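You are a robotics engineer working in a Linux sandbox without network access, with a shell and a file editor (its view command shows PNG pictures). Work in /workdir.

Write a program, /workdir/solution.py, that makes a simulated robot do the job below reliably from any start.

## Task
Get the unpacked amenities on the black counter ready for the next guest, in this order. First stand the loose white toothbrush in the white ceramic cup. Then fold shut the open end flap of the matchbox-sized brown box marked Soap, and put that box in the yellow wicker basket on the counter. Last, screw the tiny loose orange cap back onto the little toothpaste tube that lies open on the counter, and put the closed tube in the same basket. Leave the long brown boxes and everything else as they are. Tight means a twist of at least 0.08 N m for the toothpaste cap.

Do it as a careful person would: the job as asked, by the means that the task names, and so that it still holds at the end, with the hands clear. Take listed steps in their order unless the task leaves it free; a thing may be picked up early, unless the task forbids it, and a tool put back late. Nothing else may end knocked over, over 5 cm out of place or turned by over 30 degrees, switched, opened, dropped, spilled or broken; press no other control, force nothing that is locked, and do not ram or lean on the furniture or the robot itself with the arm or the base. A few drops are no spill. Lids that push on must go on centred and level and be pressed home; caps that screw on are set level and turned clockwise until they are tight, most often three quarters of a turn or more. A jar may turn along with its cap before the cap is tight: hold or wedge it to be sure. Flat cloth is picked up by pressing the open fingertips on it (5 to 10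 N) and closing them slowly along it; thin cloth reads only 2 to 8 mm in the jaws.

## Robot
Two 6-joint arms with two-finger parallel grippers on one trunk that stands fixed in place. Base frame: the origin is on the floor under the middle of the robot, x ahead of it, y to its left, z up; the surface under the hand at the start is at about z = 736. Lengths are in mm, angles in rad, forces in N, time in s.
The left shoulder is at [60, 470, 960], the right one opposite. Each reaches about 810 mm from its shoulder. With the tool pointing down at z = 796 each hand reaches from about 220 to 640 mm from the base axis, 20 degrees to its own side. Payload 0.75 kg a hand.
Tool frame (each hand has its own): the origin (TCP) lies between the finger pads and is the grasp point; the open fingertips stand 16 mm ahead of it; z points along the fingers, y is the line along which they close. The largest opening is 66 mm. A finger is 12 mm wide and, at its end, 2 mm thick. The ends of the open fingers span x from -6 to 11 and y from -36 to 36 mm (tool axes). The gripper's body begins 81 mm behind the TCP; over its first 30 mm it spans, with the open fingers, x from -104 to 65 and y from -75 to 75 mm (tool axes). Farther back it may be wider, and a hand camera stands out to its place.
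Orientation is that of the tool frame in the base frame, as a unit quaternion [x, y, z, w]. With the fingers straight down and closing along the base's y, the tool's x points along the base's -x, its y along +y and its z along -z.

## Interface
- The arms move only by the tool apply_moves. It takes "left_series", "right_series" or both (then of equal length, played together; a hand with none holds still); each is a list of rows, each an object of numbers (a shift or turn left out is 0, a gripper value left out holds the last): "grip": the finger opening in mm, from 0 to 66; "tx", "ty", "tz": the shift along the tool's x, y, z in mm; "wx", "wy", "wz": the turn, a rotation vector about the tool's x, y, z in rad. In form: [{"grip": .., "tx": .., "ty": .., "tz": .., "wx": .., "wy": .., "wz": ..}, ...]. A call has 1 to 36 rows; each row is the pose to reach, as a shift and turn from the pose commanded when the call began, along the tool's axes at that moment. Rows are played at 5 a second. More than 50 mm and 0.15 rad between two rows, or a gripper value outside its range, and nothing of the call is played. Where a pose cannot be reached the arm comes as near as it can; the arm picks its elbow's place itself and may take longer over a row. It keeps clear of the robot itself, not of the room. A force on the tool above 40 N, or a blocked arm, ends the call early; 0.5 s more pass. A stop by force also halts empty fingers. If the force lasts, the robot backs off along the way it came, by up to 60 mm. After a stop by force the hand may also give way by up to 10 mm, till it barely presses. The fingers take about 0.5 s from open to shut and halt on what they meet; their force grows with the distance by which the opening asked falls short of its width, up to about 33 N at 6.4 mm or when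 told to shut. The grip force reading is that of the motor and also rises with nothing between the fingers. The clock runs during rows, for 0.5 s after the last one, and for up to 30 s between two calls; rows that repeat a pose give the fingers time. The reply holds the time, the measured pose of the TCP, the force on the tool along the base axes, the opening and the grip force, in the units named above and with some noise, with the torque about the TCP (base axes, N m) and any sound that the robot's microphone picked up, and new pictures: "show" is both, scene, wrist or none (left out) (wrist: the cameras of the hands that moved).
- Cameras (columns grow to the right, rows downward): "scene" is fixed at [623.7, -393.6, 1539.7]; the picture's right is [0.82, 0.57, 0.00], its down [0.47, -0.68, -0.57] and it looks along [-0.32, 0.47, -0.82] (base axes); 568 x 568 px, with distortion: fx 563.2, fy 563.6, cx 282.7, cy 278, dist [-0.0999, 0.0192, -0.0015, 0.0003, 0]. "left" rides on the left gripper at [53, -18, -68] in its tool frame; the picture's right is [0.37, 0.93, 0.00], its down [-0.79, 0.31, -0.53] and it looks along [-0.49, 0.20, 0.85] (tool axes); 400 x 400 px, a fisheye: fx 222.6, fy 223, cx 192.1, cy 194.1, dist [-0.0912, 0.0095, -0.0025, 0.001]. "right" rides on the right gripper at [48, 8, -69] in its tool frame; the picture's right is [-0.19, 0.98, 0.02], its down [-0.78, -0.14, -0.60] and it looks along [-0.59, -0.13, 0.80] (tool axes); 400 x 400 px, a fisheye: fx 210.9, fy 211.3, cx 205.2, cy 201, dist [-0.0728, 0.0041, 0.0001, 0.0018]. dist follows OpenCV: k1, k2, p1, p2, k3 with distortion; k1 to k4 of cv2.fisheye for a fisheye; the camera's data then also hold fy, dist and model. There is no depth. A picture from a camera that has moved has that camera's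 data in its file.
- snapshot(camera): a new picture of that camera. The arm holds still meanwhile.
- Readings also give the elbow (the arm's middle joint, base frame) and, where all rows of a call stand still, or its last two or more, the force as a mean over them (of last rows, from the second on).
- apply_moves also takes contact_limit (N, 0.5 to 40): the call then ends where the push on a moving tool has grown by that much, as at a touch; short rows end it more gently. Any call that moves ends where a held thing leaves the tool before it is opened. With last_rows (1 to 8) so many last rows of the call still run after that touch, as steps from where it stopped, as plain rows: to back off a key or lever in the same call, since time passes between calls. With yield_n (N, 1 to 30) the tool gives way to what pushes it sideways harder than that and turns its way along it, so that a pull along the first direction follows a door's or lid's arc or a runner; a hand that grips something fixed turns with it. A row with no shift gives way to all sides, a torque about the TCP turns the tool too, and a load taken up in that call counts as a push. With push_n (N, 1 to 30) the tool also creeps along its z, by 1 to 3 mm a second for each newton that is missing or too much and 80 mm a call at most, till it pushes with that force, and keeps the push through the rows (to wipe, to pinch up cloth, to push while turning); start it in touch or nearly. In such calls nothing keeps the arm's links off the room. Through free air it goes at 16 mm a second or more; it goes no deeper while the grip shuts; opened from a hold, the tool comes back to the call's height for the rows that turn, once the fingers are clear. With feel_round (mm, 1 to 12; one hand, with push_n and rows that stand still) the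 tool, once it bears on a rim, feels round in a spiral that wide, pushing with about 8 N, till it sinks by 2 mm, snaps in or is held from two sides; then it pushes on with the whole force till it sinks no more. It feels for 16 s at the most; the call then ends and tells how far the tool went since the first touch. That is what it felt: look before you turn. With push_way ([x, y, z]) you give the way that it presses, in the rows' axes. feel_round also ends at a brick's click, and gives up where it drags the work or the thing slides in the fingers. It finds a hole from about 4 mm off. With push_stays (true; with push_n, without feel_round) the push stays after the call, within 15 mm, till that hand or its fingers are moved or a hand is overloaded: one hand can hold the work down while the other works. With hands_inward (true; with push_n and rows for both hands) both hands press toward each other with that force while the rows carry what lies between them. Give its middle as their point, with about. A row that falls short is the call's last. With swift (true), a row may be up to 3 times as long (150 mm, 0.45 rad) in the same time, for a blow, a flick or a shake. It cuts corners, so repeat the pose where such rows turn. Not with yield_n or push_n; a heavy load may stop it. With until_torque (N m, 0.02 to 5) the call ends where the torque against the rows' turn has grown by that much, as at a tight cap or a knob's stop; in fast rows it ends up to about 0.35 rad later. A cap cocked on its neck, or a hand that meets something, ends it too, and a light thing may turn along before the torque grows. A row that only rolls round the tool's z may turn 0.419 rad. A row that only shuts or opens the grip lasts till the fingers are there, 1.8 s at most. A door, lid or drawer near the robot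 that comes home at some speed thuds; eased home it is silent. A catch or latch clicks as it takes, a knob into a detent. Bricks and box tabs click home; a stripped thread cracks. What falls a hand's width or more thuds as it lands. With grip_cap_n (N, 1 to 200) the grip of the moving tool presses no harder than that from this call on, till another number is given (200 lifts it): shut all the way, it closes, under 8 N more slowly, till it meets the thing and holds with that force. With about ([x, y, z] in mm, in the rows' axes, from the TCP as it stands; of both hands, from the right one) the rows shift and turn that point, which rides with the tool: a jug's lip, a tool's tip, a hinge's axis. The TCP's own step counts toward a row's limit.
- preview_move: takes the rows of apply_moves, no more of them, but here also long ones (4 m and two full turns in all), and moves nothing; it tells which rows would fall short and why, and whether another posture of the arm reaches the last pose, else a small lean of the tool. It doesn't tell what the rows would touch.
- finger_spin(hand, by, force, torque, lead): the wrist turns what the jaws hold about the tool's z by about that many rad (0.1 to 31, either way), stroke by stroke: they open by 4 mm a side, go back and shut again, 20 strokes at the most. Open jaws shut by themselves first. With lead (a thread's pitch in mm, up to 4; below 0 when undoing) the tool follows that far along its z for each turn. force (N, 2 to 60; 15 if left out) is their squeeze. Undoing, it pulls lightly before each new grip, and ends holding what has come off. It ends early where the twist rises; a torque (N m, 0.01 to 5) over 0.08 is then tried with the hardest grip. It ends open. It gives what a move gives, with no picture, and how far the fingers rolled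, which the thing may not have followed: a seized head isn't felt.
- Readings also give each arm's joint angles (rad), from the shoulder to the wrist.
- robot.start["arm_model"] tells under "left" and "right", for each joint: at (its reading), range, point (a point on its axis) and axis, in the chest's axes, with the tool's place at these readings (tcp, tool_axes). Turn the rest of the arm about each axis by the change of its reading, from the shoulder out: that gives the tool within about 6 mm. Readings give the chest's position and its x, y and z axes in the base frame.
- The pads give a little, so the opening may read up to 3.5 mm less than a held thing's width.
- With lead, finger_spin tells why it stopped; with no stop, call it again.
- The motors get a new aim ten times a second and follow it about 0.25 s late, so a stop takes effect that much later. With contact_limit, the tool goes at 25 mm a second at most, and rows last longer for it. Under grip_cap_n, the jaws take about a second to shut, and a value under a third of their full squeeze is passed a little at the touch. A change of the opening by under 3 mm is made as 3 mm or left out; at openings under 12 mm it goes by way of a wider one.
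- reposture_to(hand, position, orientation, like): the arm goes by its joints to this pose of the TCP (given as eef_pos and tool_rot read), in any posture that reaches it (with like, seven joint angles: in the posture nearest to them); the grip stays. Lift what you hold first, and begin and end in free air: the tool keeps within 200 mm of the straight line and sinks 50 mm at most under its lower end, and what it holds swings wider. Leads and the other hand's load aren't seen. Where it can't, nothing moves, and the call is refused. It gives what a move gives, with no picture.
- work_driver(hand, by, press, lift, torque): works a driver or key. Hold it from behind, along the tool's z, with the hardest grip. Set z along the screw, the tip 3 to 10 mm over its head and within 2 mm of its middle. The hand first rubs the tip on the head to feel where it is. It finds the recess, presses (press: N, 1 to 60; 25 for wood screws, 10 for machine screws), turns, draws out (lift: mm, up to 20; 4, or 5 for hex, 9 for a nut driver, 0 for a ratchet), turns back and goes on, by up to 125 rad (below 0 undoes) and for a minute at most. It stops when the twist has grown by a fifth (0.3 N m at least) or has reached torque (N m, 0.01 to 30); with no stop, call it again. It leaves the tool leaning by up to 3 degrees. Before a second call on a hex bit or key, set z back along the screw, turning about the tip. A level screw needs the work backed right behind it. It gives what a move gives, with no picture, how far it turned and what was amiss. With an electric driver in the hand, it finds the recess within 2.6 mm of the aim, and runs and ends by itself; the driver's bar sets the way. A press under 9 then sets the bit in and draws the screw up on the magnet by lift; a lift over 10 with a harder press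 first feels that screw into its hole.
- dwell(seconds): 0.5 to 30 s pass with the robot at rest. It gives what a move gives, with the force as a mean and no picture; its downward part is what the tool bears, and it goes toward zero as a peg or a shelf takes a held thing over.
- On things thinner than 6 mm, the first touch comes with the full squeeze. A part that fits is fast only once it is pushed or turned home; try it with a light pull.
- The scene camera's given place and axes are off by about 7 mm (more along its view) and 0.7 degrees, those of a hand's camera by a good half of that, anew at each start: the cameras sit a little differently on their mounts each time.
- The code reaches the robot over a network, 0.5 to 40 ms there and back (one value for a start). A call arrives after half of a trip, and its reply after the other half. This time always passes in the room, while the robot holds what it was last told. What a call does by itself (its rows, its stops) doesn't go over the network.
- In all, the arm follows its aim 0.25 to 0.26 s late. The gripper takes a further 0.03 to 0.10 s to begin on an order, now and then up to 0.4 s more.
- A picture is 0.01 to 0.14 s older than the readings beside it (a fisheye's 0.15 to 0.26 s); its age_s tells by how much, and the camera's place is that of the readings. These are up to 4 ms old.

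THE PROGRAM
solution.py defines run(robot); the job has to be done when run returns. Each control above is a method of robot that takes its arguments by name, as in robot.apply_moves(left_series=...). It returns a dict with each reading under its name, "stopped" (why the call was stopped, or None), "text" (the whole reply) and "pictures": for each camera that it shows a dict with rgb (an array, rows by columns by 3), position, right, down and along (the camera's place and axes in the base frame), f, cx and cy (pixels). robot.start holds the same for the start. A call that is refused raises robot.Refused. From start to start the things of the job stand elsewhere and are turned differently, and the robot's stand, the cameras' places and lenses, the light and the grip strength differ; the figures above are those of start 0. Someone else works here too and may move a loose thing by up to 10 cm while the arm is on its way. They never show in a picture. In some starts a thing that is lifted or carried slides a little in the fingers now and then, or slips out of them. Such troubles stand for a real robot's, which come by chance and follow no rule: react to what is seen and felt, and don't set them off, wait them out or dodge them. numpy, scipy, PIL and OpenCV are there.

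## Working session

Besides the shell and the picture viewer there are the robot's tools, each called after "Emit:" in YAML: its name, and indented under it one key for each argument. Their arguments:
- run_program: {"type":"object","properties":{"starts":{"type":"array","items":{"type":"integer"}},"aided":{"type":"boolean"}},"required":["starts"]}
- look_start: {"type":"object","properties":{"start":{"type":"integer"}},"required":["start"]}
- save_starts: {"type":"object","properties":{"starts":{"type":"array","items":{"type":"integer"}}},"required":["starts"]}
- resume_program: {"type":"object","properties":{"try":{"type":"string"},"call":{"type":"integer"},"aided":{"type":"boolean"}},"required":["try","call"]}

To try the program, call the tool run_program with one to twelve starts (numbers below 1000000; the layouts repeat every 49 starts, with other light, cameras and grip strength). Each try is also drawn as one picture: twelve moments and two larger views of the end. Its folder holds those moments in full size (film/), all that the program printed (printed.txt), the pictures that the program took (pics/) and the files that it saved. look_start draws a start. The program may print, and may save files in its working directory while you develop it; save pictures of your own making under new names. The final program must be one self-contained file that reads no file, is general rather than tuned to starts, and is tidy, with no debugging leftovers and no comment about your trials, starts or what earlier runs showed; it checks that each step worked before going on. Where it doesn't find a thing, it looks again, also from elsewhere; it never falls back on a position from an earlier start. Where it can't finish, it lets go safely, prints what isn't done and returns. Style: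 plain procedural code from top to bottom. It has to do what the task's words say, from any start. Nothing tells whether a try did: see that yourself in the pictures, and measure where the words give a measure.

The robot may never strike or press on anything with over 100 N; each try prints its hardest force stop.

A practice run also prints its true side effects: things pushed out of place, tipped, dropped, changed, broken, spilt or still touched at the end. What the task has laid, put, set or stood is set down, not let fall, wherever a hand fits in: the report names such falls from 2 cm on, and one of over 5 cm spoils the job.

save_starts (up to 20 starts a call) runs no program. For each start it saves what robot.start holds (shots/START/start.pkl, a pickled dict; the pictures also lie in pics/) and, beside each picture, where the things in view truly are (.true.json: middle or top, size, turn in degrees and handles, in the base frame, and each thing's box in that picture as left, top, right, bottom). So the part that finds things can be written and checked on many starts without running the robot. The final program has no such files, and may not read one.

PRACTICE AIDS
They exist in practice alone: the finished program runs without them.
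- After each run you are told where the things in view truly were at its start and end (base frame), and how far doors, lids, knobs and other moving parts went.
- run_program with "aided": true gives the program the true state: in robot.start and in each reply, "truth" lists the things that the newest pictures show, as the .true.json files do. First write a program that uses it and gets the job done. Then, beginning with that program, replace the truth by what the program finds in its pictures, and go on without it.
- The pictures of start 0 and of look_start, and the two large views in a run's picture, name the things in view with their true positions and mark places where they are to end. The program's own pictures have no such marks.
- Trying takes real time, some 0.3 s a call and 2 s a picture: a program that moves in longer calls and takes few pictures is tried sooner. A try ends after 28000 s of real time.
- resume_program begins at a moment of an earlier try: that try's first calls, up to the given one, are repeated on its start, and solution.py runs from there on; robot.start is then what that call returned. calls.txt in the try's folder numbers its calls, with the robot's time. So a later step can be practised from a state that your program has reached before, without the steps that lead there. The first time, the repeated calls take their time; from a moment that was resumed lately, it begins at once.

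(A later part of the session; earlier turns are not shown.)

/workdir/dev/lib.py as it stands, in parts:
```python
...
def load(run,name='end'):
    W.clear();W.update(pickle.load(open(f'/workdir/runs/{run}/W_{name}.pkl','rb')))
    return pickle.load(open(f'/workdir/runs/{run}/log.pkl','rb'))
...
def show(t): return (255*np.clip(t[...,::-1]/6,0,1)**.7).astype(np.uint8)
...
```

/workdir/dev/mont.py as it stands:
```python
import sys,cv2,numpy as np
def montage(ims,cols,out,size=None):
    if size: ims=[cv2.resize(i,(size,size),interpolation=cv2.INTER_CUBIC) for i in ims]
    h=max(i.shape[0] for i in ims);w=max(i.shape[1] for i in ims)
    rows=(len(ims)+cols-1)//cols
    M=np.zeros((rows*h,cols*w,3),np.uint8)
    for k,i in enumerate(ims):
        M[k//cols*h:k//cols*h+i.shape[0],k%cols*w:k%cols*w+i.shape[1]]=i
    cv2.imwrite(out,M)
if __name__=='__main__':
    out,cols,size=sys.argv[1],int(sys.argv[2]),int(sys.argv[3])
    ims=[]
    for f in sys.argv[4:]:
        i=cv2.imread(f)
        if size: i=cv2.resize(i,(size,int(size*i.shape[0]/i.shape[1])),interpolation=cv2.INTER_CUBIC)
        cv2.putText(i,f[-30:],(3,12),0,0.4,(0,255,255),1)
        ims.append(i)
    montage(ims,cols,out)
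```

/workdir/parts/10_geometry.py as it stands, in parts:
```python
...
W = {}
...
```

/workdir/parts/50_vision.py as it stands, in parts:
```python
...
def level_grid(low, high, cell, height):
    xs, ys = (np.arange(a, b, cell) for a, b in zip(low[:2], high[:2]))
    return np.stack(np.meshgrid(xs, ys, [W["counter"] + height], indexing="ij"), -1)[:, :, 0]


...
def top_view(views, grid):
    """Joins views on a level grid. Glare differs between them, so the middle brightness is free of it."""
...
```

```bash
cd /workdir && cat parts/10_geometry.py parts/20_camera.py parts/30_calib.py
```

```text
import itertools

import cv2
import numpy as np
from scipy.optimize import least_squares
from scipy.spatial.transform import Rotation

HANDS = ("left", "right")
OTHER = {"left": "right", "right": "left"}
SIDE = {"left": 1.0, "right": -1.0}
JOINTS = [0, 1, 3, 4, 5, 6]
EX, EY, EZ = np.eye(3)
TIP = 16.0

W = {}


class Trouble(Exception):
    """A step did not work out."""


# ---------------------------------------------------------------- geometry

def unit(v):
    v = np.asarray(v, float)
    return v / (np.linalg.norm(v, axis=-1, keepdims=True) + 1e-12)


def length(v):
    return float(np.linalg.norm(v))


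def turn(vector):
    return cv2.Rodrigues(np.array(vector, float))[0]


def turn_of(matrix):
    return Rotation.from_matrix(matrix).as_rotvec()


def heading(angle):
    return np.array([np.cos(angle), np.sin(angle), 0.0])


def frame(position=(0, 0, 0), axes=np.eye(3)):
    pose = np.eye(4)
    pose[:3, :3], pose[:3, 3] = axes, position
    return pose


def inverse(pose):
    return frame(-pose[:3, :3].T @ pose[:3, 3], pose[:3, :3].T)


def placed(pose, points):
    return np.asarray(points, float) @ pose[:3, :3].T + pose[:3, 3]


def shifted(pose, shift):
    return frame(pose[:3, 3] + shift, pose[:3, :3])


def nudged(pose, change):
    """The pose shifted by change[:3] and turned in place by change[3:] degrees."""
    return frame(pose[:3, 3] + change[:3], turn(np.radians(change[3:6])) @ pose[:3, :3])


def pointing_down(yaw, pitch=0.0, lean=0.0):
    """Tool axes with -x along the heading yaw and the fingers swung toward it by pitch."""
    return turn(EZ * yaw) @ turn(EX * lean) @ turn(-EY * pitch) @ np.diag([-1.0, 1.0, -1.0])


# -------------------------------------------------------------- kinematics

def chain(arm, angles):
    pose = np.eye(4)
    for axis, point, angle in zip(arm["axes"], arm["points"], angles):
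        spin = turn(axis * angle)
        pose = pose @ frame(point - spin @ point, spin)
    return pose


def read_arm(start, hand):
    """The arm's joint axes and tool pose with all joints at zero."""
    model = start["arm_model"][hand]
    chest = EZ * start["chest position"][2]
    given = {"axes": unit(np.array(model["axis"])[JOINTS]), "points": np.array(model["point"])[JOINTS] + chest}
    back = -np.array(model["at"])[JOINTS]
    links = [chain(given, back[:k]) for k in range(7)]
    tool = frame(model["tcp"] + chest, turn(turn_of(np.array(model["tool_axes"]).T)))
    return {"axes": np.array([links[k][:3, :3] @ given["axes"][k] for k in range(6)]),
            "points": np.array([placed(links[k], given["points"][k]) for k in range(6)]),
            "tool": links[6] @ tool, "range": np.array(model["range"])[JOINTS]}


def forward(hand, angles):
    return chain(W["arm"][hand], angles) @ W["arm"][hand]["tool"]


def angle_about(axis, a, b):
    return np.arctan2(axis @ np.cross(a, b), a @ b - (axis @ a) * (axis @ b))


def backward(hand, pose):
    """Joint angles for a pose as the motors read it (elbow up, wrist bent down), or None."""
    arm = W["arm"][hand]
    axes, (_, shoulder, elbow, _, wrist, _) = arm["axes"], arm["points"]
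    aim = pose
    for _ in range(2):
        whole = aim @ inverse(arm["tool"])
        reach = placed(whole, wrist) - shoulder
        upper, fore = elbow - shoulder, wrist - elbow
        bend = (reach @ reach - upper @ upper - fore @ fore) / (2 * length(upper) * length(fore))
        if abs(bend) >= 1:
            return None
        q = np.zeros(6)
        q[0] = angle_about(axes[0], np.cross(axes[1], EZ), reach)
        q[2] = np.arccos(bend) - angle_about(axes[2], upper, fore)
        q[1] = angle_about(axes[1], upper + turn(axes[2] * q[2]) @ fore, turn(-axes[0] * q[0]) @ reach)
        basis = np.column_stack([axes[3], axes[4], np.cross(axes[3], axes[4])])
        rest = basis.T @ chain(arm, q[:3])[:3, :3].T @ whole[:3, :3] @ basis
        q[3] = np.arctan2(rest[1, 0], -rest[2, 0])
        q[4] = np.arccos(np.clip(rest[0, 0], -1, 1))
        q[5] = np.arctan2(rest[0, 1], rest[0, 2]) * np.sign(axes[3] @ axes[5])
        aim = pose @ inverse(forward(hand, q)) @ aim
    return q


def true_pose(hand, angles, errors=None):
    """Where the tool really is at these joint readings, by the calibrated errors."""
    errors = W["errors"][hand] if errors is None else errors
    return stand(hand, errors) @ forward(hand, angles + np.radians(errors[:6]))


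def stand(hand, errors):
    shoulder = frame(W["arm"][hand]["points"][1])
    return nudged(shoulder, errors[12:18]) @ inverse(shoulder)


def angles_for(hand, pose):
    """The joint readings at which the tool really has this pose, or None."""
    errors = W["errors"][hand]
    q = backward(hand, inverse(stand(hand, errors)) @ pose)
    return None if q is None else q - np.radians(errors[:6])


def read_pose(reply, hand):
    return frame(reply[hand + "_eef_pos"], Rotation.from_quat(reply[hand + "_tool_rot"]).as_matrix())


def read_angles(reply, hand):
    """The joint readings, refined by the finer reading of the tool's position."""
    q = np.array(reply[hand + "_joint angles"])[JOINTS]
    position = forward(hand, q)[:3, 3]
    slopes = np.array([(forward(hand, q + step)[:3, 3] - position) * 1e4 for step in np.eye(6) * 1e-4]).T
    return q + np.linalg.pinv(slopes) @ (reply[hand + "_eef_pos"] - position)


# ----------------------------------------------------------------- cameras

def blur(image, sigma):
    return cv2.GaussianBlur(image, (0, 0), sigma)


def lens(picture, points):
    """Pixels of points that are given in the camera's axes."""
    k = picture["dist"]
    x, y, z = points[..., 0], points[..., 1], points[..., 2]
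    if picture["model"] == "fisheye":
        across = np.hypot(x, y) + 1e-9
        angle = np.arctan2(across, z)
        a2 = np.minimum(angle * angle, 2.0)
        scale = angle * (1 + a2 * (k[0] + a2 * (k[1] + a2 * (k[2] + a2 * k[3])))) / across
        u, v = x * scale, y * scale
    else:
        x, y = x / np.maximum(z, 1e-3), y / np.maximum(z, 1e-3)
        r2 = np.minimum(x * x + y * y, 1.0)
        scale = 1 + r2 * (k[0] + r2 * (k[1] + r2 * k[4]))
        u = x * scale + 2 * k[2] * x * y + k[3] * (r2 + 2 * x * x)
        v = y * scale + k[2] * (r2 + 2 * y * y) + 2 * k[3] * x * y
    return np.stack([u * picture["f"] + picture["cx"], v * picture["fy"] + picture["cy"]], -1)


def pixels(view, points):
    return lens(view["picture"], placed(inverse(view["pose"]), points))


def sample(image, at):
    at = np.asarray(at, np.float32)
    return cv2.remap(image, at[..., 0], at[..., 1], cv2.INTER_LINEAR)


def on_level(pose, rays, height):
    """Where rays in a camera's axes meet a level plane."""
    ways = rays @ pose[:3, :3].T
    return pose[:3, 3] + ways * ((height - pose[2, 3]) / ways[..., 2:])


def finger_hulls(opening):
    sections = (((-8, 14), (-5, 8), 20), ((-22, 24), (-5, 40), -38), ((-22, 28), (-5, 40), -70))
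    return [np.array([(x, side * (opening / 2 + y), z) for xs, ys, z in sections for x in xs for y in ys])
            for side in (-1, 1)]


def block(xs, ys, zs):
    return np.array(list(itertools.product(xs, ys, zs)), float)


def arm_hulls(reply, hand):
    """Convex pieces that cover an arm and its hand."""
    pose = true_pose(hand, read_angles(reply, hand))
    hulls = finger_hulls(reply[hand + "_opening"])
    hulls += [block((-35, 35), (-78, 78), (-75, -125)), block((-110, 72), (-35, 35), (-55, -140))]
    joints = [W["arm"][hand]["points"][1], reply[hand + "_elbow"], placed(pose, -200 * EZ), placed(pose, -120 * EZ)]
    cube = block(*[(-42, 42)] * 3)
    return [placed(pose, hull) for hull in hulls] + [np.vstack([cube + a, cube + b]) for a, b in zip(joints, joints[1:])]


def blank_out(view, mask, hull):
    ahead = placed(inverse(view["pose"]), hull)
    ahead = ahead[ahead[:, 2] > 0]
    if len(ahead) > 2:
        cv2.fillConvexPoly(mask, cv2.convexHull(lens(view["picture"], ahead).astype(np.int32)), 0)


def camera_pose(view, errors=None):
    errors = W["errors"][view["camera"]] if errors is None else errors
    if view["camera"] == "scene":
        return nudged(view["given"], errors)
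    return true_pose(view["camera"], view["angles"], errors) @ nudged(view["mount"], errors[6:12])


def make_view(reply, camera):
    """A picture with its camera's pose and a mask of the pixels that the robot does not hide."""
    picture = reply["pictures"][camera]
    axes = np.array([picture["right"], picture["down"], picture["along"]]).T
    view = {"camera": camera, "picture": picture, "given": frame(picture["position"], turn(turn_of(axes)))}
    free = np.ones(picture["rgb"].shape[:2], np.uint8)
    if camera in HANDS:
        view["angles"] = read_angles(reply, camera)
        view["mount"] = inverse(forward(camera, view["angles"])) @ view["given"]
        radius = lens(picture, np.array([0.82, 0.0, 0.57]))[0] - picture["cx"]
        free = cv2.circle(0 * free, (int(picture["cx"]), int(picture["cy"])), int(radius), 1, -1)
    view["pose"] = camera_pose(view)
    view["hands"] = {hand: (true_pose(hand, read_angles(reply, hand)), reply[hand + "_opening"]) for hand in HANDS}
    hulls = {hand: arm_hulls(reply, hand) for hand in HANDS}
    view["clear"] = np.pad(free[2:-2, 2:-2], 2)
    for hull in [hull for hand in HANDS if hand != camera for hull in hulls[hand][2:]]:
        blank_out(view, view["clear"], hull)
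    view["free"] = view["clear"].copy()
    for hull in hulls["left"][:2] + hulls["right"][:2]:
        blank_out(view, view["free"], hull)
    return view


# ------------------------------- calibration on the counter's marble pattern

CELL = 1.5
GRID = np.stack(np.meshgrid(np.arange(180, 740, CELL), np.arange(-460, 460, CELL), indexing="ij"), -1)
ARM_SPREAD = np.array([1.5, 0.5, 0.5, 3, 3, 3, 4, 4, 5, 0.4, 0.4, 0.4, 1.5, 1.5, 1.5, 0.2, 0.2, 0.01])
SCENE_SPREAD = np.array([8, 8, 8, 0.6, 0.6, 0.6])


def pattern(view):
    """The bare counter's pattern as seen from straight above, and how well each cell is seen."""
    ground = np.dstack([GRID, np.full(GRID.shape[:2], W["counter"])])
    at = pixels(view, ground)
    colour = sample(view["picture"]["rgb"].astype(np.float32), at)
    away = np.linalg.norm(ground - view["pose"][:3, 3], axis=2)
    above = view["pose"][2, 3] - W["counter"]
    coarse = away * away / above / view["picture"]["f"]
    bare = (sample(view["free"], at) > 0) & (coarse < 5) & (above > 0.3 * away)
    if bare.sum() < 100:
        return np.zeros(bare.shape, np.float32), np.zeros(bare.shape, np.float32)
    grey, soft = colour.mean(2), blur(colour, 1.0)
    tint = np.log((soft[..., 0] + 10) / (soft[..., 2] + 10))
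    things = (grey > 2.6 * np.median(grey[bare]) + 10) | (np.abs(tint - np.median(tint[bare])) > 0.16)
    bare = (bare & (cv2.dilate(things.astype(np.uint8), np.ones((7, 7))) == 0)).astype(np.float32)

    def mean(values, sigma):
        return blur(values * bare, sigma) / (blur(bare, sigma) + 1e-3)

    shade = np.log(grey + 8)
    spots = mean(shade, 1.1) - mean(shade, 5)
    return spots * bare / (np.sqrt(mean(spots * spots, 6)) + 0.004), (bare / (1 + coarse ** 2)).astype(np.float32)


def mosaic(views):
    patterns = [pattern(view) for view in views]
    weight = sum(seen for _, seen in patterns)
    return sum(spots * seen for spots, seen in patterns) / (weight + 1e-6), weight


def match_patches(view, chart, reach):
    """Finds patches of the chart in the view: their cell numbers and their rays in the camera's axes."""
    half = 16
    spots, seen = pattern(view)
    spots = np.pad(spots, reach)
    full = [cv2.blur((weight > 0.01).astype(np.float32), (2 * half + 1,) * 2) > 0.7 for weight in (seen, chart[1])]
    cells, places = [], []
    for i, j in itertools.product(*(range(half, n - half, half) for n in seen.shape)):
        if not (full[0][i, j] and full[1][i, j]):
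            continue
        score = cv2.matchTemplate(spots[i - half:i + half + 1 + 2 * reach, j - half:j + half + 1 + 2 * reach],
                                  chart[0][i - half:i + half + 1, j - half:j + half + 1], cv2.TM_CCORR_NORMED)
        _, best, _, (b, a) = cv2.minMaxLoc(score)
        if best > 0.35 and 0 < min(a, b) and max(a, b) < 2 * reach:
            before, after = score[[a - 1, a], [b, b - 1]], score[[a + 1, a], [b, b + 1]]
            shift = np.array([a, b]) - reach + (after - before) / (2 * (2 * best - after - before) + 1e-9)
            cells.append(i * GRID.shape[1] + j)
            places.append([*(GRID[i, j] + shift * CELL), W["counter"]])
    return np.array(cells, int), placed(inverse(view["pose"]), np.reshape(places, (-1, 3)))


def register(view, chart, reaches):
    """Moves the view's pose until its pattern lies on the chart, and keeps the matches that agree."""
    first, change = view["pose"], np.zeros(6)
    view["cells"] = np.zeros(0, int)
    for reach in reaches:
        cells, rays = match_patches(view, chart, reach)
        goals = GRID.reshape(-1, 2)[cells]

        def misses(x):
            return on_level(nudged(first, x), rays, W["counter"])[:, :2] - goals

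        agree = np.ones(len(cells), bool)
        if reach > 10 and len(cells) >= 10:
            agree = cv2.estimateAffine2D(misses(change) + goals, goals, ransacReprojThreshold=4, maxIters=5000)[1].ravel() > 0
        if agree.sum() < 10:
            view["pose"] = first
            return False
        change = least_squares(lambda x: np.append(misses(x)[agree], x / [20, 20, 20, 5, 5, 5]), change,
                               loss="soft_l1", f_scale=0.7, max_nfev=15).x
        view["pose"] = nudged(first, change)
    agree = np.linalg.norm(misses(change), axis=1) < 1.8
    if agree.sum() < max(12, 0.5 * len(agree)):
        view["pose"] = first
        return False
    view["cells"], view["rays"] = cells[agree], rays[agree]
    return True


def adjust(views):
    """Fits joint offsets, camera mounts and the counter's height so that all views agree."""
    views = [view for view in views if len(view["cells"])]
    _, spot, count = np.unique(np.concatenate([view["cells"] for view in views]), return_inverse=True, return_counts=True)
    spread = np.concatenate([ARM_SPREAD, ARM_SPREAD, SCENE_SPREAD])

    def split(x):
        return dict(zip(("left", "right", "scene"), np.split(x[1:], [len(ARM_SPREAD), 2 * len(ARM_SPREAD)])))

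    def misses(x):
        errors = split(x)
        hits = np.concatenate([on_level(camera_pose(view, errors[view["camera"]]), view["rays"], x[0]) for view in views])
        apart = [hits[:, k] - (np.bincount(spot, hits[:, k]) / count)[spot] for k in (0, 1)]
        return np.concatenate([apart[0] / 3, apart[1] / 3, x[1:] / spread])

    guess = np.concatenate([[W["counter"]], W["errors"]["left"], W["errors"]["right"], W["errors"]["scene"]])
    fit = least_squares(misses, guess, x_scale=np.append(5, spread), max_nfev=12)
    W["counter"], W["errors"] = float(fit.x[0]), split(fit.x)
    return 3 * float(np.std(fit.fun[:-len(spread)]))


def calibrate(views):
    """Calibrates from the scene picture (the first view) and pictures of both hands."""
    known = views[:1]
    for reaches in ((36, 8, 4), (14, 4), (4,)):
        chart = mosaic(known)
        known = [view for view in views if register(view, chart, reaches)]
        scatter = adjust(known)
        for view in views:
            view["pose"] = camera_pose(view)
    W["views"], W["chart"] = known, mosaic(known)
    return scatter
```

```bash
cd /workdir && cat parts/40_motion.py parts/45_outline.py parts/50_vision.py dev/hook.py dev/lib.py
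```

```text
# ------------------------------------------------------------------ motion

STICTION = np.array([2.5, 18.0, 8.0, 2.0, 3.5, 2.5]) / 1000
ROW_KEYS = ("tx", "ty", "tz", "wx", "wy", "wz")


def angles(hand):
    return read_angles(W["reply"], hand)


def tool(hand):
    return true_pose(hand, angles(hand))


def opening(hand):
    return W["reply"][hand + "_opening"]


def row_to(start, pose, grip):
    step = inverse(start) @ pose
    row = dict(zip(ROW_KEYS, map(float, [*step[:3, 3], *turn_of(step[:3, :3])])))
    if grip is not None:
        row["grip"] = float(grip)
    return row


def play(paths, grips=None, show="none", **options):
    """Sends the motors through lists of poses, one per hand, and returns the reason of a stop."""
    count = max(map(len, paths.values()))
    paths = {hand: list(path) + [path[-1]] * (count - len(path)) for hand, path in paths.items()}
    for first in range(0, count, 20):
        rows = {hand + "_series": [row_to(W["aim"][hand], pose, (grips or {}).get(hand)) for pose in path[first:first + 20]]
                for hand, path in paths.items()}
        reply = W["reply"] = W["robot"].apply_moves(show=show if first + 20 >= count else "none", **rows, **options)
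        W["heard"] += str(reply.get("heard", ""))
        for hand, path in paths.items():
            W["aim"][hand] = read_pose(reply, hand) if reply["stopped"] else path[first:first + 20][-1]
        if reply["stopped"]:
            return reply["stopped"]
    return None


def follow(routes, grips=None, rest=4, free=True, **options):
    """Leads the joints through lists of angles, ahead of them by as much as their friction holds back."""
    paths, before = {}, {hand: angles(hand) for hand in routes}
    ways = {}
    for hand, route in routes.items():
        way, last, paths[hand] = np.zeros(6), before[hand], []
        for q in route:
            way = np.clip(way + (q - last) / 0.0015, -1, 1)
            paths[hand].append(forward(hand, q + W["sag"][hand] + STICTION * way))
            last = q
        paths[hand] += paths[hand][-1:] * rest
        ways[hand] = way
    stop = play(paths, grips, **options)
    if free and not stop:
        for hand, route in routes.items():
            ahead = route[-1] + W["sag"][hand] + STICTION * ways[hand] - angles(hand)
            slid = (np.abs(angles(hand) - before[hand]) > 0.003) & (np.abs(ways[hand]) == 1)
            shown = np.where(slid, ahead - STICTION * ways[hand], np.clip(W["sag"][hand], ahead - STICTION, ahead + STICTION))
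            W["sag"][hand] = np.clip(0.3 * W["sag"][hand] + 0.7 * shown, -0.03, 0.03)
    return stop


def small_steps(poses, step):
    return all(length(a[:3, 3] - b[:3, 3]) <= step and length(turn_of(a[:3, :3].T @ b[:3, :3])) <= 0.1
               for a, b in zip(poses, poses[1:]))


def swing_route(hand, goal, step=28):
    """Angles on the way to a pose, joint by joint."""
    start, end = angles(hand), angles_for(hand, goal)
    if end is None:
        raise Trouble("a pose is out of the %s arm's reach" % hand)
    for count in itertools.count(1):
        route = np.linspace(start, end, count + 1)
        if small_steps([forward(hand, q) for q in route], step):
            return list(route[1:])


def line_route(hand, corners, step=12):
    """Angles on straight lines through poses."""
    route, start = [], tool(hand)
    for goal in corners:
        shift, spin = goal[:3, 3] - start[:3, 3], turn_of(goal[:3, :3] @ start[:3, :3].T)
        count = int(max(length(shift) / step, length(spin) / 0.09)) + 1
        route += [angles_for(hand, frame(start[:3, 3] + shift * k / count, turn(spin * k / count) @ start[:3, :3]))
                  for k in range(1, count + 1)]
        start = goal
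    if any(q is None for q in route) or np.abs(np.diff([angles(hand)] + route, axis=0)).max() > 0.6:
        raise Trouble("a path is out of the %s arm's reach" % hand)
    return route


def check(stop):
    if stop:
        raise Trouble(stop)


def swing(goals, grips=None, **options):
    check(follow({hand: swing_route(hand, goal) for hand, goal in goals.items()}, grips, **options))


def slide(hand, *corners, step=12, grip=None, **options):
    check(follow({hand: line_route(hand, corners, step)}, {hand: grip}, **options))


def settle(hand, goal, within=0.8):
    """Corrects the pose in free air until the readings show that it is reached."""
    for _ in range(5):
        now = tool(hand)
        if length(now[:3, 3] - goal[:3, 3]) < within and length(turn_of(now[:3, :3].T @ goal[:3, :3])) < 0.012 * within:
            return
        check(follow({hand: [angles_for(hand, goal)]}))


def set_grip(hand, width, force=200):
    check(play({hand: [W["aim"][hand]] * 3}, {hand: width}, grip_cap_n=force))


def look(camera):
    hand = "right" if camera == "scene" else camera
    check(play({hand: [W["aim"][hand]]}, show="scene" if camera == "scene" else "wrist"))
    return make_view(W["reply"], camera)


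TOUR = ((380, 140, 130, -80, 0, 0), (440, 210, 220, -25, 0, 10), (330, 150, 190, 0, 0, -15), (480, 150, 260, 10, 35, 0),
        (430, 150, 140, 35, 0, 0), (350, 280, 120, 70, 0, 20), (380, 150, 110, 130, 0, 0), (400, 180, 180, 175, -20, 0))


def tour_pose(hand, x, y, height, yaw, pitch, lean):
    side = SIDE[hand]
    return frame((x, side * y, W["counter"] + height), pointing_down(*np.radians([-side * yaw, pitch, -side * lean])))


def tour(stops):
    """Takes both hands through mirrored poses and returns their pictures."""
    views = []
    for stop in stops:
        swing({hand: tour_pose(hand, *stop) for hand in HANDS}, {hand: 66 for hand in HANDS}, rest=4, show="wrist")
        views += [make_view(W["reply"], hand) for hand in HANDS]
    return views


def begin(robot):
    start = robot.start
    W.clear()
    W.update(robot=robot, reply=start, counter=736.0, heard="",
             arm={hand: read_arm(start, hand) for hand in HANDS},
             aim={hand: read_pose(start, hand) for hand in HANDS},
             sag={hand: np.array([0, -0.008, 0, 0, 0, 0]) for hand in HANDS},
             errors={"left": 0 * ARM_SPREAD, "right": 0 * ARM_SPREAD, "scene": 0 * SCENE_SPREAD})


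SURVEY = ((340, 130, 230, 0, 20, 0), (420, 250, 240, 60, 20, 0), (290, 250, 260, 30, 25, 0))


def glance():
    """Pictures of all cameras from where they are."""
    check(play({hand: [W["aim"][hand]] for hand in HANDS}, show="both"))
    return [make_view(W["reply"], camera) for camera in ("scene", *HANDS)]


# ------------------------------------------------- fitting shapes to outlines

def rings(profile, corners=20):
    """A body along z, as a stack of ellipses given by rows of z and the two half axes."""
    around = np.linspace(0, 2 * np.pi, corners, endpoint=False)
    return np.array([np.column_stack([a * np.cos(around), b * np.sin(around), z + 0 * around]) for z, a, b in profile])


def behind_fingers(view, points):
    """Which points a finger of either hand hides from the camera."""
    ways = unit(view["pose"][:3, 3] - points)
    sight = points[:, None] + ways[:, None] * np.arange(3, 60, 1.5)[:, None]
    hidden = np.zeros(len(points), bool)
    for pose, width in view["hands"].values():
        x, y, z = np.moveaxis(placed(inverse(pose), sight), -1, 0)
        back, out = TIP + 0.7 - z, np.abs(y) - width / 2
        hidden |= ((back > 0) & (np.abs(x - 2.5) < 6 + 0.25 * back) & (out > 0) & (out < 3.5 + 0.55 * back)).any(1)
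    return hidden


def outline(view, body):
    """Points on a body's outline, as mixes of its corners, and their outward normals in the picture."""
    at = pixels(view, body).reshape(-1, 2).astype(np.float32)
    count = body.shape[1]
    hulls = [k * count + cv2.convexHull(at[k * count:(k + 2) * count], returnPoints=False)[:, 0] for k in range(len(body) - 1)]
    mixes, normals = [], []
    for hull in hulls:
        sides = at[np.roll(hull, -1)] - at[hull]
        run = np.append(0, np.cumsum(np.linalg.norm(sides, axis=1)))
        places = np.interp(np.arange(0, run[-1], max(1.5, run[-1] / 150)), run, np.arange(len(run)))
        side, part = places.astype(int) % len(hull), places[:, None] % 1
        mixes.append(np.eye(len(at))[hull[side]] * (1 - part) + np.eye(len(at))[np.roll(hull, -1)[side]] * part)
        normals.append(unit(sides[side, ::-1] * [1, -1]))
    mixes, normals = np.concatenate(mixes), np.concatenate(normals)
    outer = [all(cv2.pointPolygonTest(at[hull], point, False) < 0 for hull in hulls) for point in mixes @ at + normals]
    shown = outer & ~behind_fingers(view, mixes @ body.reshape(-1, 3)) & (sample(view["clear"], [mixes @ at])[0] > 0)
    return mixes[shown], normals[shown]


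def find_edges(view, body, signal, reach):
    """For each outline point the place within reach (mm) where the signal falls off most, and its weight."""
    mixes, normals = outline(view, body)
    if not len(mixes):
        return mixes, normals, normals, np.zeros(0)
    at = mixes @ pixels(view, body).reshape(-1, 2)
    reach = max(2.0, reach * view["picture"]["f"] / length(body.mean((0, 1)) - view["pose"][:3, 3]))
    offsets = np.arange(-np.ceil(4 * reach) - 2, np.ceil(4 * reach) + 3) / 4
    levels = sample(signal, at[:, None] + normals[:, None] * offsets[:, None])
    falls, offsets = levels[:, :-4] - levels[:, 4:], offsets[2:-2]
    best = (falls * (1 - 0.5 * (offsets / reach) ** 2)).argmax(1)
    strength = falls[np.arange(len(at)), best]
    return mixes, normals, at + normals * offsets[best, None], np.clip(2 * strength - 0.5, 0, 1)


def fit_outlines(sights, guess, spread, reaches=(5, 3, 1.5, 1)):
    """Fits numbers so that bodies match their pictures. A sight is a view, its signal and the body by the numbers.

    Returns the numbers and, for each sight, the share of its outline that was found in place."""
    x = guess = np.array(guess, float)
    for reach in reaches:
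        edges = [find_edges(view, body(x), signal, reach) for view, signal, body in sights]

        def gaps(x):
            return [((mixes @ pixels(view, body(x)).reshape(-1, 2) - places) * normals).sum(1)
                    for (view, _, body), (mixes, normals, places, _) in zip(sights, edges)]

        def misses(x):
            gap = np.concatenate(gaps(x))
            soft = gap / (1 + (gap / (0.5 * reach)) ** 2) ** 0.35
            return np.append(soft * np.concatenate([edge[3] for edge in edges]), (x - guess) / spread)

        x = least_squares(misses, x, x_scale=spread, max_nfev=8).x
    return x, [float(((np.abs(gap) < 1.2) * edge[3]).sum() / (len(gap) + 3)) for gap, edge in zip(gaps(x), edges)]


# ----------------------------------------------------------- finding things

def level_grid(low, high, cell, height):
    xs, ys = (np.arange(a, b, cell) for a, b in zip(low[:2], high[:2]))
    return np.stack(np.meshgrid(xs, ys, [W["counter"] + height], indexing="ij"), -1)[:, :, 0]


def colour_cast(camera):
    """The colour in which a camera shows the neutral counter."""
    colours = np.concatenate([sample(blur(view["picture"]["rgb"].astype(np.float32), 2), lens(view["picture"], view["rays"])[None])[0]
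                              for view in W["views"] if view["camera"] == camera] or [np.ones((1, 3))])
    return np.median((colours + 1) / (colours.mean(1, keepdims=True) + 1), 0).astype(np.float32)


def balanced(view):
    """The picture without its colour cast, and the counter's brightness in it."""
    if "balanced" not in view:
        image = view["picture"]["rgb"].astype(np.float32) / colour_cast(view["camera"])
        at = pixels(view, level_grid((250, -400), (680, 400), 5, 0))
        counter = sample(image.mean(2), at)[sample(view["free"], at) > 0]
        view["balanced"] = image, float(np.clip(np.percentile(np.append(counter, 30), 35), 10, 80))
    return view["balanced"]


def top_view(views, grid):
    """Joins views on a level grid. Glare differs between them, so the middle brightness is free of it."""
    layers = []
    for view in views:
        image, level = balanced(view)
        at = pixels(view, grid)
        layers.append(np.where(sample(view["free"], at)[..., None] > 0, sample(image, at) / level, np.inf))
    layers = np.array(layers)
    light = layers.sum(3)
    middle = np.maximum(np.isfinite(light).sum(0) - 1, 0) // 2
    chosen = np.take_along_axis(np.argsort(light, 0), middle[None], 0)
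    return np.nan_to_num(np.take_along_axis(layers, chosen[..., None], 0)[0], posinf=1.0).astype(np.float32)


def lightness(view):
    return 0.8 * np.sqrt(blur(balanced(view)[0][..., 1], 0.5))


def redness(view):
    image = blur(balanced(view)[0], 0.6)
    return 0.8 * (np.sqrt(image[..., 0]) - 0.6 * np.sqrt(image[..., 2]))


def cap_body(radius, height):
    return rings([(0, radius, radius), (height, radius, radius)])


TUBE = np.array([(0, 3.1, 3.1), (-6.5, 3.1, 3.1), (-10, 6.7, 6.7), (-35, 4.5, 7.3), (-65, 0.8, 9.5)])


# ---- development only
import pickle, time, traceback
np.set_printoptions(suppress=True, linewidth=200, precision=2)
LOG = []
class Spy:
    def __init__(s, robot):
        s.r = robot; s.start = robot.start; s.Refused = robot.Refused; s.n = 0
        LOG.append(('start', {}, robot.start))
    def __getattr__(s, name):
        def call(**kw):
            r = getattr(s.r, name)(**kw); s.n += 1
            LOG.append((name, kw, r))
            extra = {k: v for k, v in r.items() if not k.startswith(('left_', 'right_', 'chest')) and k not in ('text', 'time_s', 'truth', 'pictures', 'stops so far') and 'joints allow' not in k and v}
            if extra: print('  [%d]' % s.n, extra)
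            return r
        return call
def say(*a):
    print('[%d t=%.0f]' % (W['robot'].n, W['reply'].get('time_s', -1)), *a)
def state(h):
    r = W['reply']
    return '%s p=%s F=%s T=%s op=%s/%s' % (h, tool(h)[:3, 3] - EZ * W['counter'], r[h + '_wrist_force'], r[h + '_wrist_torque'], r[h + '_opening'], r[h + '_grasp_force'])
def truth(name, r=None):
    for t in (r or W['reply']).get('truth', []):
        if t['name'] == name and 'centre' in t and ('flap' not in name or t['centre'][0] < 640 or t['now'] > 1): return t
def keep(name):
    pickle.dump({k: v for k, v in W.items() if k != 'robot'}, open('W_%s.pkl' % name, 'wb'))
    say('KEEP', name)
def restore(robot, path):
    W.clear(); W.update(pickle.load(open(path, 'rb'))); W['robot'] = robot; W['reply'] = robot.start
_run = run
def run(robot):
    try:
        _run(Spy(robot))
    except Exception:
        print(traceback.format_exc())
    finally:
        pickle.dump(LOG, open('log.pkl', 'wb'))
        keep('end')
        print('\n' * 2600)
def tc():
    a, b = truth('toothpaste tube'), truth('toothpaste cap')
    if a and b: return 'tube %s %s/%s cap %s %s/%s d=%.1f' % (a['centre'], a['yaw'], a['tilt'], b['centre'], b['yaw'], b['tilt'], length(np.subtract(a['centre'], b['centre'])))
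import glob,pickle,sys,time,json,os
for f in sorted(glob.glob('/workdir/parts/*.py')): exec(compile(open(f).read(),f,'exec'))
sys.path.insert(0,'/workdir/dev')
from mont import montage
np.set_printoptions(suppress=True,linewidth=200,precision=2)
def offline(start):
    W.clear();W['arm']={h:read_arm(start,h) for h in HANDS};W['errors']={'left':np.zeros(len(ARM_SPREAD)),'right':np.zeros(len(ARM_SPREAD)),'scene':np.zeros(6)};W['counter']=736.;W['reply']=start
def truth(r,name):
    for t in r['truth']:
        if t['name']==name and 'centre' in t: return t
def aims(L):
    A={h:read_pose(L[0][2],h) for h in HANDS};out=[]
    for n,k,r in L:
        for h in HANDS:
            if h+'_series' in k and n=='apply_moves':
                w=k[h+'_series'][-1];v=[w.get(a,0) for a in ROW_KEYS];A[h]=read_pose(r,h) if r['stopped'] else A[h]@frame(v[:3],turn(v[3:]))
        out.append(dict(A))
    return out
def load(run,name='end'):
    W.clear();W.update(pickle.load(open(f'/workdir/runs/{run}/W_{name}.pkl','rb')))
    return pickle.load(open(f'/workdir/runs/{run}/log.pkl','rb'))
def crop(v,c,half,scale,gamma=1,pts=(),lines=()):
    """zoomed crop round 3D point c; pts/lines are 3D"""
    u=pixels(v,np.array(c,float)) if len(c)==3 else np.array(c,float);n=int(2*half*scale)
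    M=np.array([[scale,0,n/2-scale*u[0]],[0,scale,n/2-scale*u[1]]])
    im=cv2.warpAffine(v['picture']['rgb'][...,::-1].copy(),M,(n,n),flags=cv2.INTER_CUBIC)
    im=(255*(im/255.)**gamma).astype(np.uint8)
    f=lambda P:np.round((pixels(v,np.array(P,float))-u)*scale+n/2).astype(np.int32)
    for p in (f(pts) if len(pts) else ()):cv2.circle(im,tuple(map(int,p)),1,(0,0,255),-1)
    for l in lines:cv2.polylines(im,[f(l)],False,(0,255,0),1)
    return im
def allviews(L,n=None):
    return [dict(make_view(r,c),i=i) for i,(_,_,r) in enumerate(L[:n]) for c in r['pictures'] if 'time_s' in r]
def show(t): return (255*np.clip(t[...,::-1]/6,0,1)**.7).astype(np.uint8)
def jac(h,q):
    P=forward(h,q);return np.array([np.r_[(forward(h,q+s)[:3,3]-P[:3,3])/1000,turn_of(forward(h,q+s)[:3,:3]@P[:3,:3].T)]*1e5 for s in np.eye(6)*1e-5]).T
def taus(r,h):
    return jac(h,read_angles(r,h)).T@np.r_[r.get(h+'_mean force',r[h+'_wrist_force']),r[h+'_wrist_torque']]
def overlay(v,bodies,c,half,scale,gamma=.7):
    pts=[outline(v,b)[0]@b.reshape(-1,3) for b in bodies]
    return crop(v,c,half,scale,gamma,pts=np.concatenate(pts))
COL=[(255,0,0),(0,160,0),(0,0,255),(200,0,200),(0,170,220),(180,180,0),(0,0,0),(120,120,120)]
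def plot(Y,w=1000,h=260,lo=None,hi=None):
    Y=np.array(Y,float);lo=Y.min() if lo is None else lo;hi=Y.max() if hi is None else hi;im=np.full((h,w,3),255,np.uint8)
    cv2.line(im,(0,int((hi)/(hi-lo)*(h-1))),(w,int((hi)/(hi-lo)*(h-1))),(220,220,220))
    for k,y in enumerate(Y.T):cv2.polylines(im,[np.c_[np.linspace(0,w-1,len(y)),(hi-y)/(hi-lo)*(h-1)].astype(np.int32)],False,COL[k%8],1,cv2.LINE_AA)
    cv2.putText(im,'%.2f..%.2f'%(lo,hi),(3,12),0,.4,(0,0,0));return im
```

```bash
cd /workdir && cat exp/m.py exp/e3.py exp/e9.py exp/e10.py exp/e11.py exp/e13.py exp/e15.py exp/e17.py dev/x.py dev/mont.py
```

```text
def both():
    return np.append(angles('left'), angles('right'))
def look_both():
    check(play({h: [W['aim'][h]] for h in HANDS}, show='wrist'))
    return [make_view(W['reply'], h) for h in HANDS]
def held(view, hand, x):
    pose = view['hands'][hand][0] @ (W['neck'] @ nudged(np.eye(4), np.append(x[:5], 0)) if hand == 'left' else nudged(W['cap'], np.array([x[5], x[6], x[7], 0, x[8], 0])))
    return shifted(pose, x[9:12] * ((hand == 'right') - (view['camera'] == 'right')))
def measure(views):
    sights = []
    for v in views:
        sights += [(v, lightness(v), lambda x, v=v: placed(held(v, 'left', x), W['tube'])), (v, redness(v), lambda x, v=v: placed(held(v, 'right', x), W['capb']))]
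    x, q = fit_outlines(sights, np.zeros(12), np.array([1.5, 1, 2, 3, 3, 2, .3, 2, 3, 1.5, 1.5, 1.5]), (3, 2, 1))
    return x, q
def gap(q, x):
    v = {'camera': 'left', 'hands': {'left': [true_pose('left', q[:6])], 'right': [true_pose('right', q[6:])]}}
    N = inverse(held(v, 'left', x)) @ held(v, 'right', x)
    return np.append(N[:3, 3], N[:2, 2])
def run(robot):
    restore(robot, '/workdir/runs/005_start0/W_cal.pkl')
    z = W['counter']; r = np.radians
    W['X'] = X = {}
    neck = np.array([342.3, -64.0, z + 6.5]); way = unit([0.035, -1, 0])
    cap = np.array([311, -43.5, z])
    swing({'left': frame((330, 200, z + 200), pointing_down(r(90))), 'right': frame((cap[0], cap[1], z + 100), pointing_down(r(0)))}, {'left': 36, 'right': 26})
    g = frame(cap + EZ * (TIP + 2.5), pointing_down(r(0)))
    slide('right', shifted(g, EZ * 25)); settle('right', shifted(g, EZ * 25))
    X['cap0'] = look('right')
    slide('right', g, step=6); settle('right', g); say(state('right'))
    X['cap1'] = look('right')
    set_grip('right', 0, 15); say(state('right'))
    X['cap2'] = look('right')
    slide('right', shifted(g, EZ * 100))
    X['cap3'] = look('right'); say(state('right'), truth('toothpaste cap'))
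    swing({'right': frame((350, -250, z + 170), pointing_down(r(90), r(40)))})
    A = pointing_down(np.arctan2(-way[1], -way[0]), r(-25))
    pad = np.array([2.5, 0, 11.5])
    g = frame(neck - way * 23 - A @ pad, A)
    swing({'left': shifted(g, EZ * 100)})
    slide('left', shifted(g, EZ * 25)); settle('left', shifted(g, EZ * 25))
    X['t0'] = look('left')
    slide('left', g, step=6); settle('left', g); say(state('left'))
    X['t1'] = look('left')
    set_grip('left', 0, 12); say(state('left'))
    X['t2'] = look('left')
    W['neck'] = inverse(tool('left')) @ frame(neck, np.column_stack([-EZ, np.cross(way, -EZ), way]))
    slide('left', shifted(g, EZ * 100))
    X['t3'] = look('left'); say(state('left'), truth('toothpaste tube'))
    keep('held')
    R = frame((350, 0, z + 150), pointing_down(r(90), r(55)))
    N = R @ frame(EZ * 30, np.diag([-1., 1, -1]))
    swing({'left': N @ inverse(W['neck']), 'right': R @ frame(-EZ * 50)})
    settle('left', N @ inverse(W['neck']))
    slide('right', R); settle('right', R)
    say(state('left'), state('right'), angles('left'), angles('right'))
    X['m0'] = look('left'); say(truth('toothpaste tube'), truth('toothpaste cap'))
    X['m1'] = look('right'); X['m2'] = look('scene')
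    keep('mate')
def run(robot):
    restore(robot, '/workdir/runs/007_start0/W_held.pkl')
    z = W['counter']; r = np.radians
    W['X'] = X = {}
    W['tube'] = rings([(0, 3.25, 3.25), (-6, 3.25, 3.25), (-8, 6.85, 6.85), (-35, 4.5, 7.65), (-65.9, 0.8, 10.6)])
    W['capb'] = cap_body(6.0, -11.2); W['cap'] = frame([-1.3, 0, 17])
    R0 = frame((350, 0, z + 170), pointing_down(r(90), r(55)))
    N = R0 @ frame(EZ * 33, np.diag([1., -1, -1]))
    R = R0 @ frame(axes=turn(EZ * r(180)))
    swing({'left': N @ inverse(W['neck']), 'right': R @ frame(-EZ * 50)}, rest=5)
    slide('right', R, rest=5)
    V = []
    for k, a in enumerate((0, -1.57, -1.57, -0.8)):
        if a: slide('right', tool('right') @ frame(axes=turn(EZ * a)), rest=5)
        V += look_both(); X['l%d' % k], X['r%d' % k] = V[-2:]
        say(angles('right'), tc())
    W['x'], q = measure(V)
    say(W['x'], np.array(q), gap(both(), W['x']))
def run(robot):
    restore(robot, '/workdir/runs/013_start0/W_end.pkl')
    W['X'] = X = {}; x = W['x']
    v = {'camera': 'left', 'hands': {h: [tool(h)] for h in HANDS}}
    N = held(v, 'left', x); g = gap(both(), x)
    goal = shifted(tool('right'), -N[:3, :3] @ g[:3])
    def aim(d, off): return forward('right', angles_for('right', shifted(goal, N[:3, :3] @ [*off, d])) + W['sag']['right'])
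    off = np.zeros(2)
    print((angles_for('right', shifted(goal, -N[:3, 2] * 10)) - angles_for('right', goal)) * 1000)
    for n in range(7):
        play({'right': [aim(d, off) for d in (20, 30, 40, 40, 35, 30, 25, 20, 16, 13, 11, 10, 10, 10, 10)]})
        out = [gap(both(), x)[:3]]
        for d in (8, 6, 4, 2):
            play({'right': [aim(d + 1, off)] + [aim(d, off)] * 4})
            out.append(gap(both(), x)[:3])
        print(off.round(1), *np.round(out, 1))
        if n in (0, 3): off = off - np.mean(out, 0)[:2]
def run(robot):
    restore(robot, '/workdir/runs/014_start0/W_end.pkl')
    W['X'] = X = {}; x = W['x']
    n = (tool('left') @ W['neck'])[:3, 2]
    def rep(k):
        r = W['reply']; say(k, gap(both(), x)[:3], 'q7 %.2f' % angles('right')[5], 'F %.1f %.1f' % (n @ r['right_wrist_force'], n @ r['left_wrist_force']), 'T %.2f %.2f' % (n @ r['right_wrist_torque'], n @ r['left_wrist_torque']), tc())
    for k in range(8):
        A = W['aim']['right']
        play({'right': [shifted(A, -n * 1)] + [shifted(A, -n * 2)] * 4})
        if k > 2: X['i%d' % k] = look('left')
        rep(k)
    keep('in')
    for k in range(7):
        A = W['aim']['right']
        play({'right': [A @ frame(axes=turn(EZ * a)) for a in np.linspace(0.1, 0.8, 8)]})
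        X['t%d' % k] = look('left'); rep(k)
def run(robot):
    restore(robot, '/workdir/runs/015_start0/W_end.pkl')
    W['X'] = X = {}; x = W['x']
    n = (tool('left') @ W['neck'])[:3, 2]
    def rep(k):
        r = W['reply']; say(k, gap(both(), x)[:3], 'q7 %.3f lag %.3f' % (angles('right')[5], backward('right', W['aim']['right'])[5] - angles('right')[5]), 'F %.1f %.1f' % (n @ r['right_wrist_force'], n @ r['left_wrist_force']), 'T %.2f %.2f' % (n @ r['right_wrist_torque'], n @ r['left_wrist_torque']), r['left_opening'], r['left_grasp_force'], r['right_opening'], r['right_grasp_force'], tc())
    set_grip('left', 0, 200); rep('firm')
    rel = inverse(tool('left')) @ tool('right')
    set_grip('right', 26); rep('open')
    A = W['aim']['right']
    play({'right': [A @ frame(axes=turn(-EZ * a)) for a in np.linspace(0.3, 5.7, 18)]}); rep('back')
    goal = tool('left') @ rel @ frame(-EZ * 3, turn(-EZ * 5.7))
    for d in (30, 15, 7, 3, 0):
        slide('right', goal @ frame(-EZ * d), step=4); rep(d)
    X['b'] = look('left')
    set_grip('right', 0, 200); rep('shut')
    keep('shut')
    for k in range(11):
        A = W['aim']['right']
        stop = play({'right': [A @ frame(axes=turn(EZ * a)) for a in np.linspace(0.1, 0.5, 5)]}, until_torque=0.1)
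        rep(k)
        if stop: break
    X['t'] = look('left'); rep('end')
def run(robot):
    restore(robot, '/workdir/runs/005_start0/W_cal.pkl')
    z = W['counter']; r = np.radians
    W['X'] = X = {}
    def rep(k):
        b, f = truth('soap box'), truth('right end flap')
        say(k, state('left'), b and (b['centre'], b['yaw'], b['tilt']), f and f['now'])
    hinge = np.array([318.8, 150.3, z]); u = unit([-0.135, -0.99, 0])
    A = pointing_down(np.arctan2(u[1], u[0]) + r(90), r(35))
    def at(h): return frame(hinge + u * (6 - 33) + EZ * h - A @ [7, 0, 16] + A[:, 2] * [6, 6, 0], A)
    swing({'left': at(110), 'right': frame((330, -200, z + 200), pointing_down(0))}, {'left': 66})
    for h in (60, 35, 20, 14, 10, 6, 3):
        slide('left', at(h), step=5); X[str(h)] = look('left'); rep(h)
    for f in (5, 10, 15, 22):
        set_grip('left', 0, f); X['f%d' % f] = look('left'); rep('f%d' % f)
        if 'click' in W['heard']: break
    set_grip('left', 66); rep('open')
    slide('left', at(45)); X['up'] = look('left'); rep('up')
def run(robot):
    begin(robot)
    views = [make_view(robot.start, c) for c in ('scene', 'left', 'right')] + tour(TOUR)
    say('cal', calibrate(views), len(W['views']), W['counter'])
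    W['S'] = tour(SURVEY[:2])
    swing({hand: tour_pose(hand, *SURVEY[2]) for hand in HANDS})
    W['S'] += glance()
exec(open('/workdir/dev/lib.py').read())
run=sorted(os.listdir('/workdir/runs'))[-1] if len(sys.argv)<2 or sys.argv[1]=='-' else sys.argv[1]
half=float(sys.argv[2]) if len(sys.argv)>2 else 75
cols=int(sys.argv[3]) if len(sys.argv)>3 else 4
os.system("grep -av '^$' /workdir/runs/%s/printed.txt | cut -c1-400"%run)
L=load(run)
ims=[]
for k,v in W['X'].items():
    c=placed(true_pose(v['camera'],v['angles']),[0,0,15]) if v['camera']!='scene' else tool('right')[:3,3]
    i=crop(v,c,half,1000/cols/2/half,.7);cv2.putText(i,k,(3,12),0,.5,(0,255,255));ims.append(i)
if ims:montage(ims,cols,'/tmp/a.png')
import sys,cv2,numpy as np
def montage(ims,cols,out,size=None):
    if size: ims=[cv2.resize(i,(size,size),interpolation=cv2.INTER_CUBIC) for i in ims]
    h=max(i.shape[0] for i in ims);w=max(i.shape[1] for i in ims)
    rows=(len(ims)+cols-1)//cols
    M=np.zeros((rows*h,cols*w,3),np.uint8)
    for k,i in enumerate(ims):
        M[k//cols*h:k//cols*h+i.shape[0],k%cols*w:k%cols*w+i.shape[1]]=i
    cv2.imwrite(out,M)
if __name__=='__main__':
    out,cols,size=sys.argv[1],int(sys.argv[2]),int(sys.argv[3])
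    ims=[]
    for f in sys.argv[4:]:
        i=cv2.imread(f)
        if size: i=cv2.resize(i,(size,int(size*i.shape[0]/i.shape[1])),interpolation=cv2.INTER_CUBIC)
        cv2.putText(i,f[-30:],(3,12),0,0.4,(0,255,255),1)
        ims.append(i)
    montage(ims,cols,out)
```

View /workdir/start0/pics/000_scene.png

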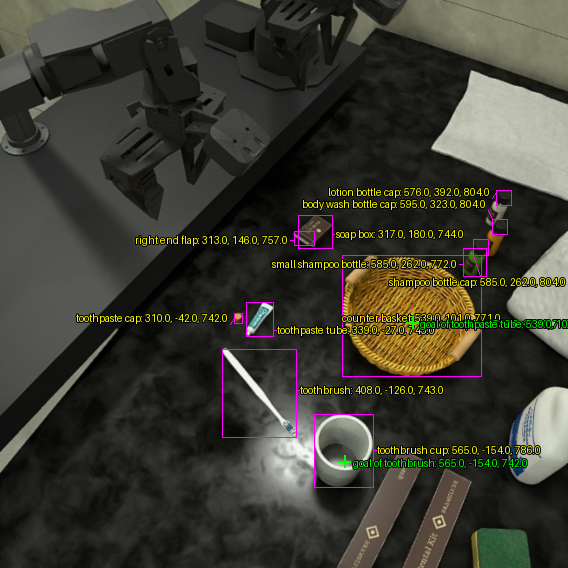

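```bash
cd /workdir && cat > dev/t1.py <<'EOF'
exec(open('/workdir/dev/lib.py').read())
ims=[]
for s in (1,3,6,11,14,18):
    L=load('023_start%d'%s)
    os.system("grep -av '^$' /workdir/runs/023_start%d/printed.txt | head -2| cut -c1-200"%s)
    t=time.time()
    g=level_grid((200,-400),(760,400),1.5,8)
    T=top_view(W['S'],g)
    print(time.time()-t)
    ims.append(show(T)[::-1,::-1])
montage(ims,2,'/tmp/a.png')
EOF
python3 dev/t1.py
```

```text
[8 t=26] cal 0.42397668217465917 19 733.140515887957
[13 t=52] KEEP end
[8 t=26] cal 0.41101434116985125 19 729.6036730839534
[13 t=51] KEEP end
[8 t=26] cal 0.37947732051875016 19 743.8961555094896
[13 t=52] KEEP end
[8 t=26] cal 0.40408870849069156 19 734.8735292587038
[13 t=52] KEEP end
[8 t=26] cal 0.3795406381639608 19 741.6029423315641
[13 t=51] KEEP end
[8 t=26] cal 0.4053524037452793 19 740.3447797774004
[13 t=52] KEEP end
0.23369097709655762
0.20166373252868652
0.19643115997314453
0.19018769264221191
0.1958913803100586
0.19941449165344238
```

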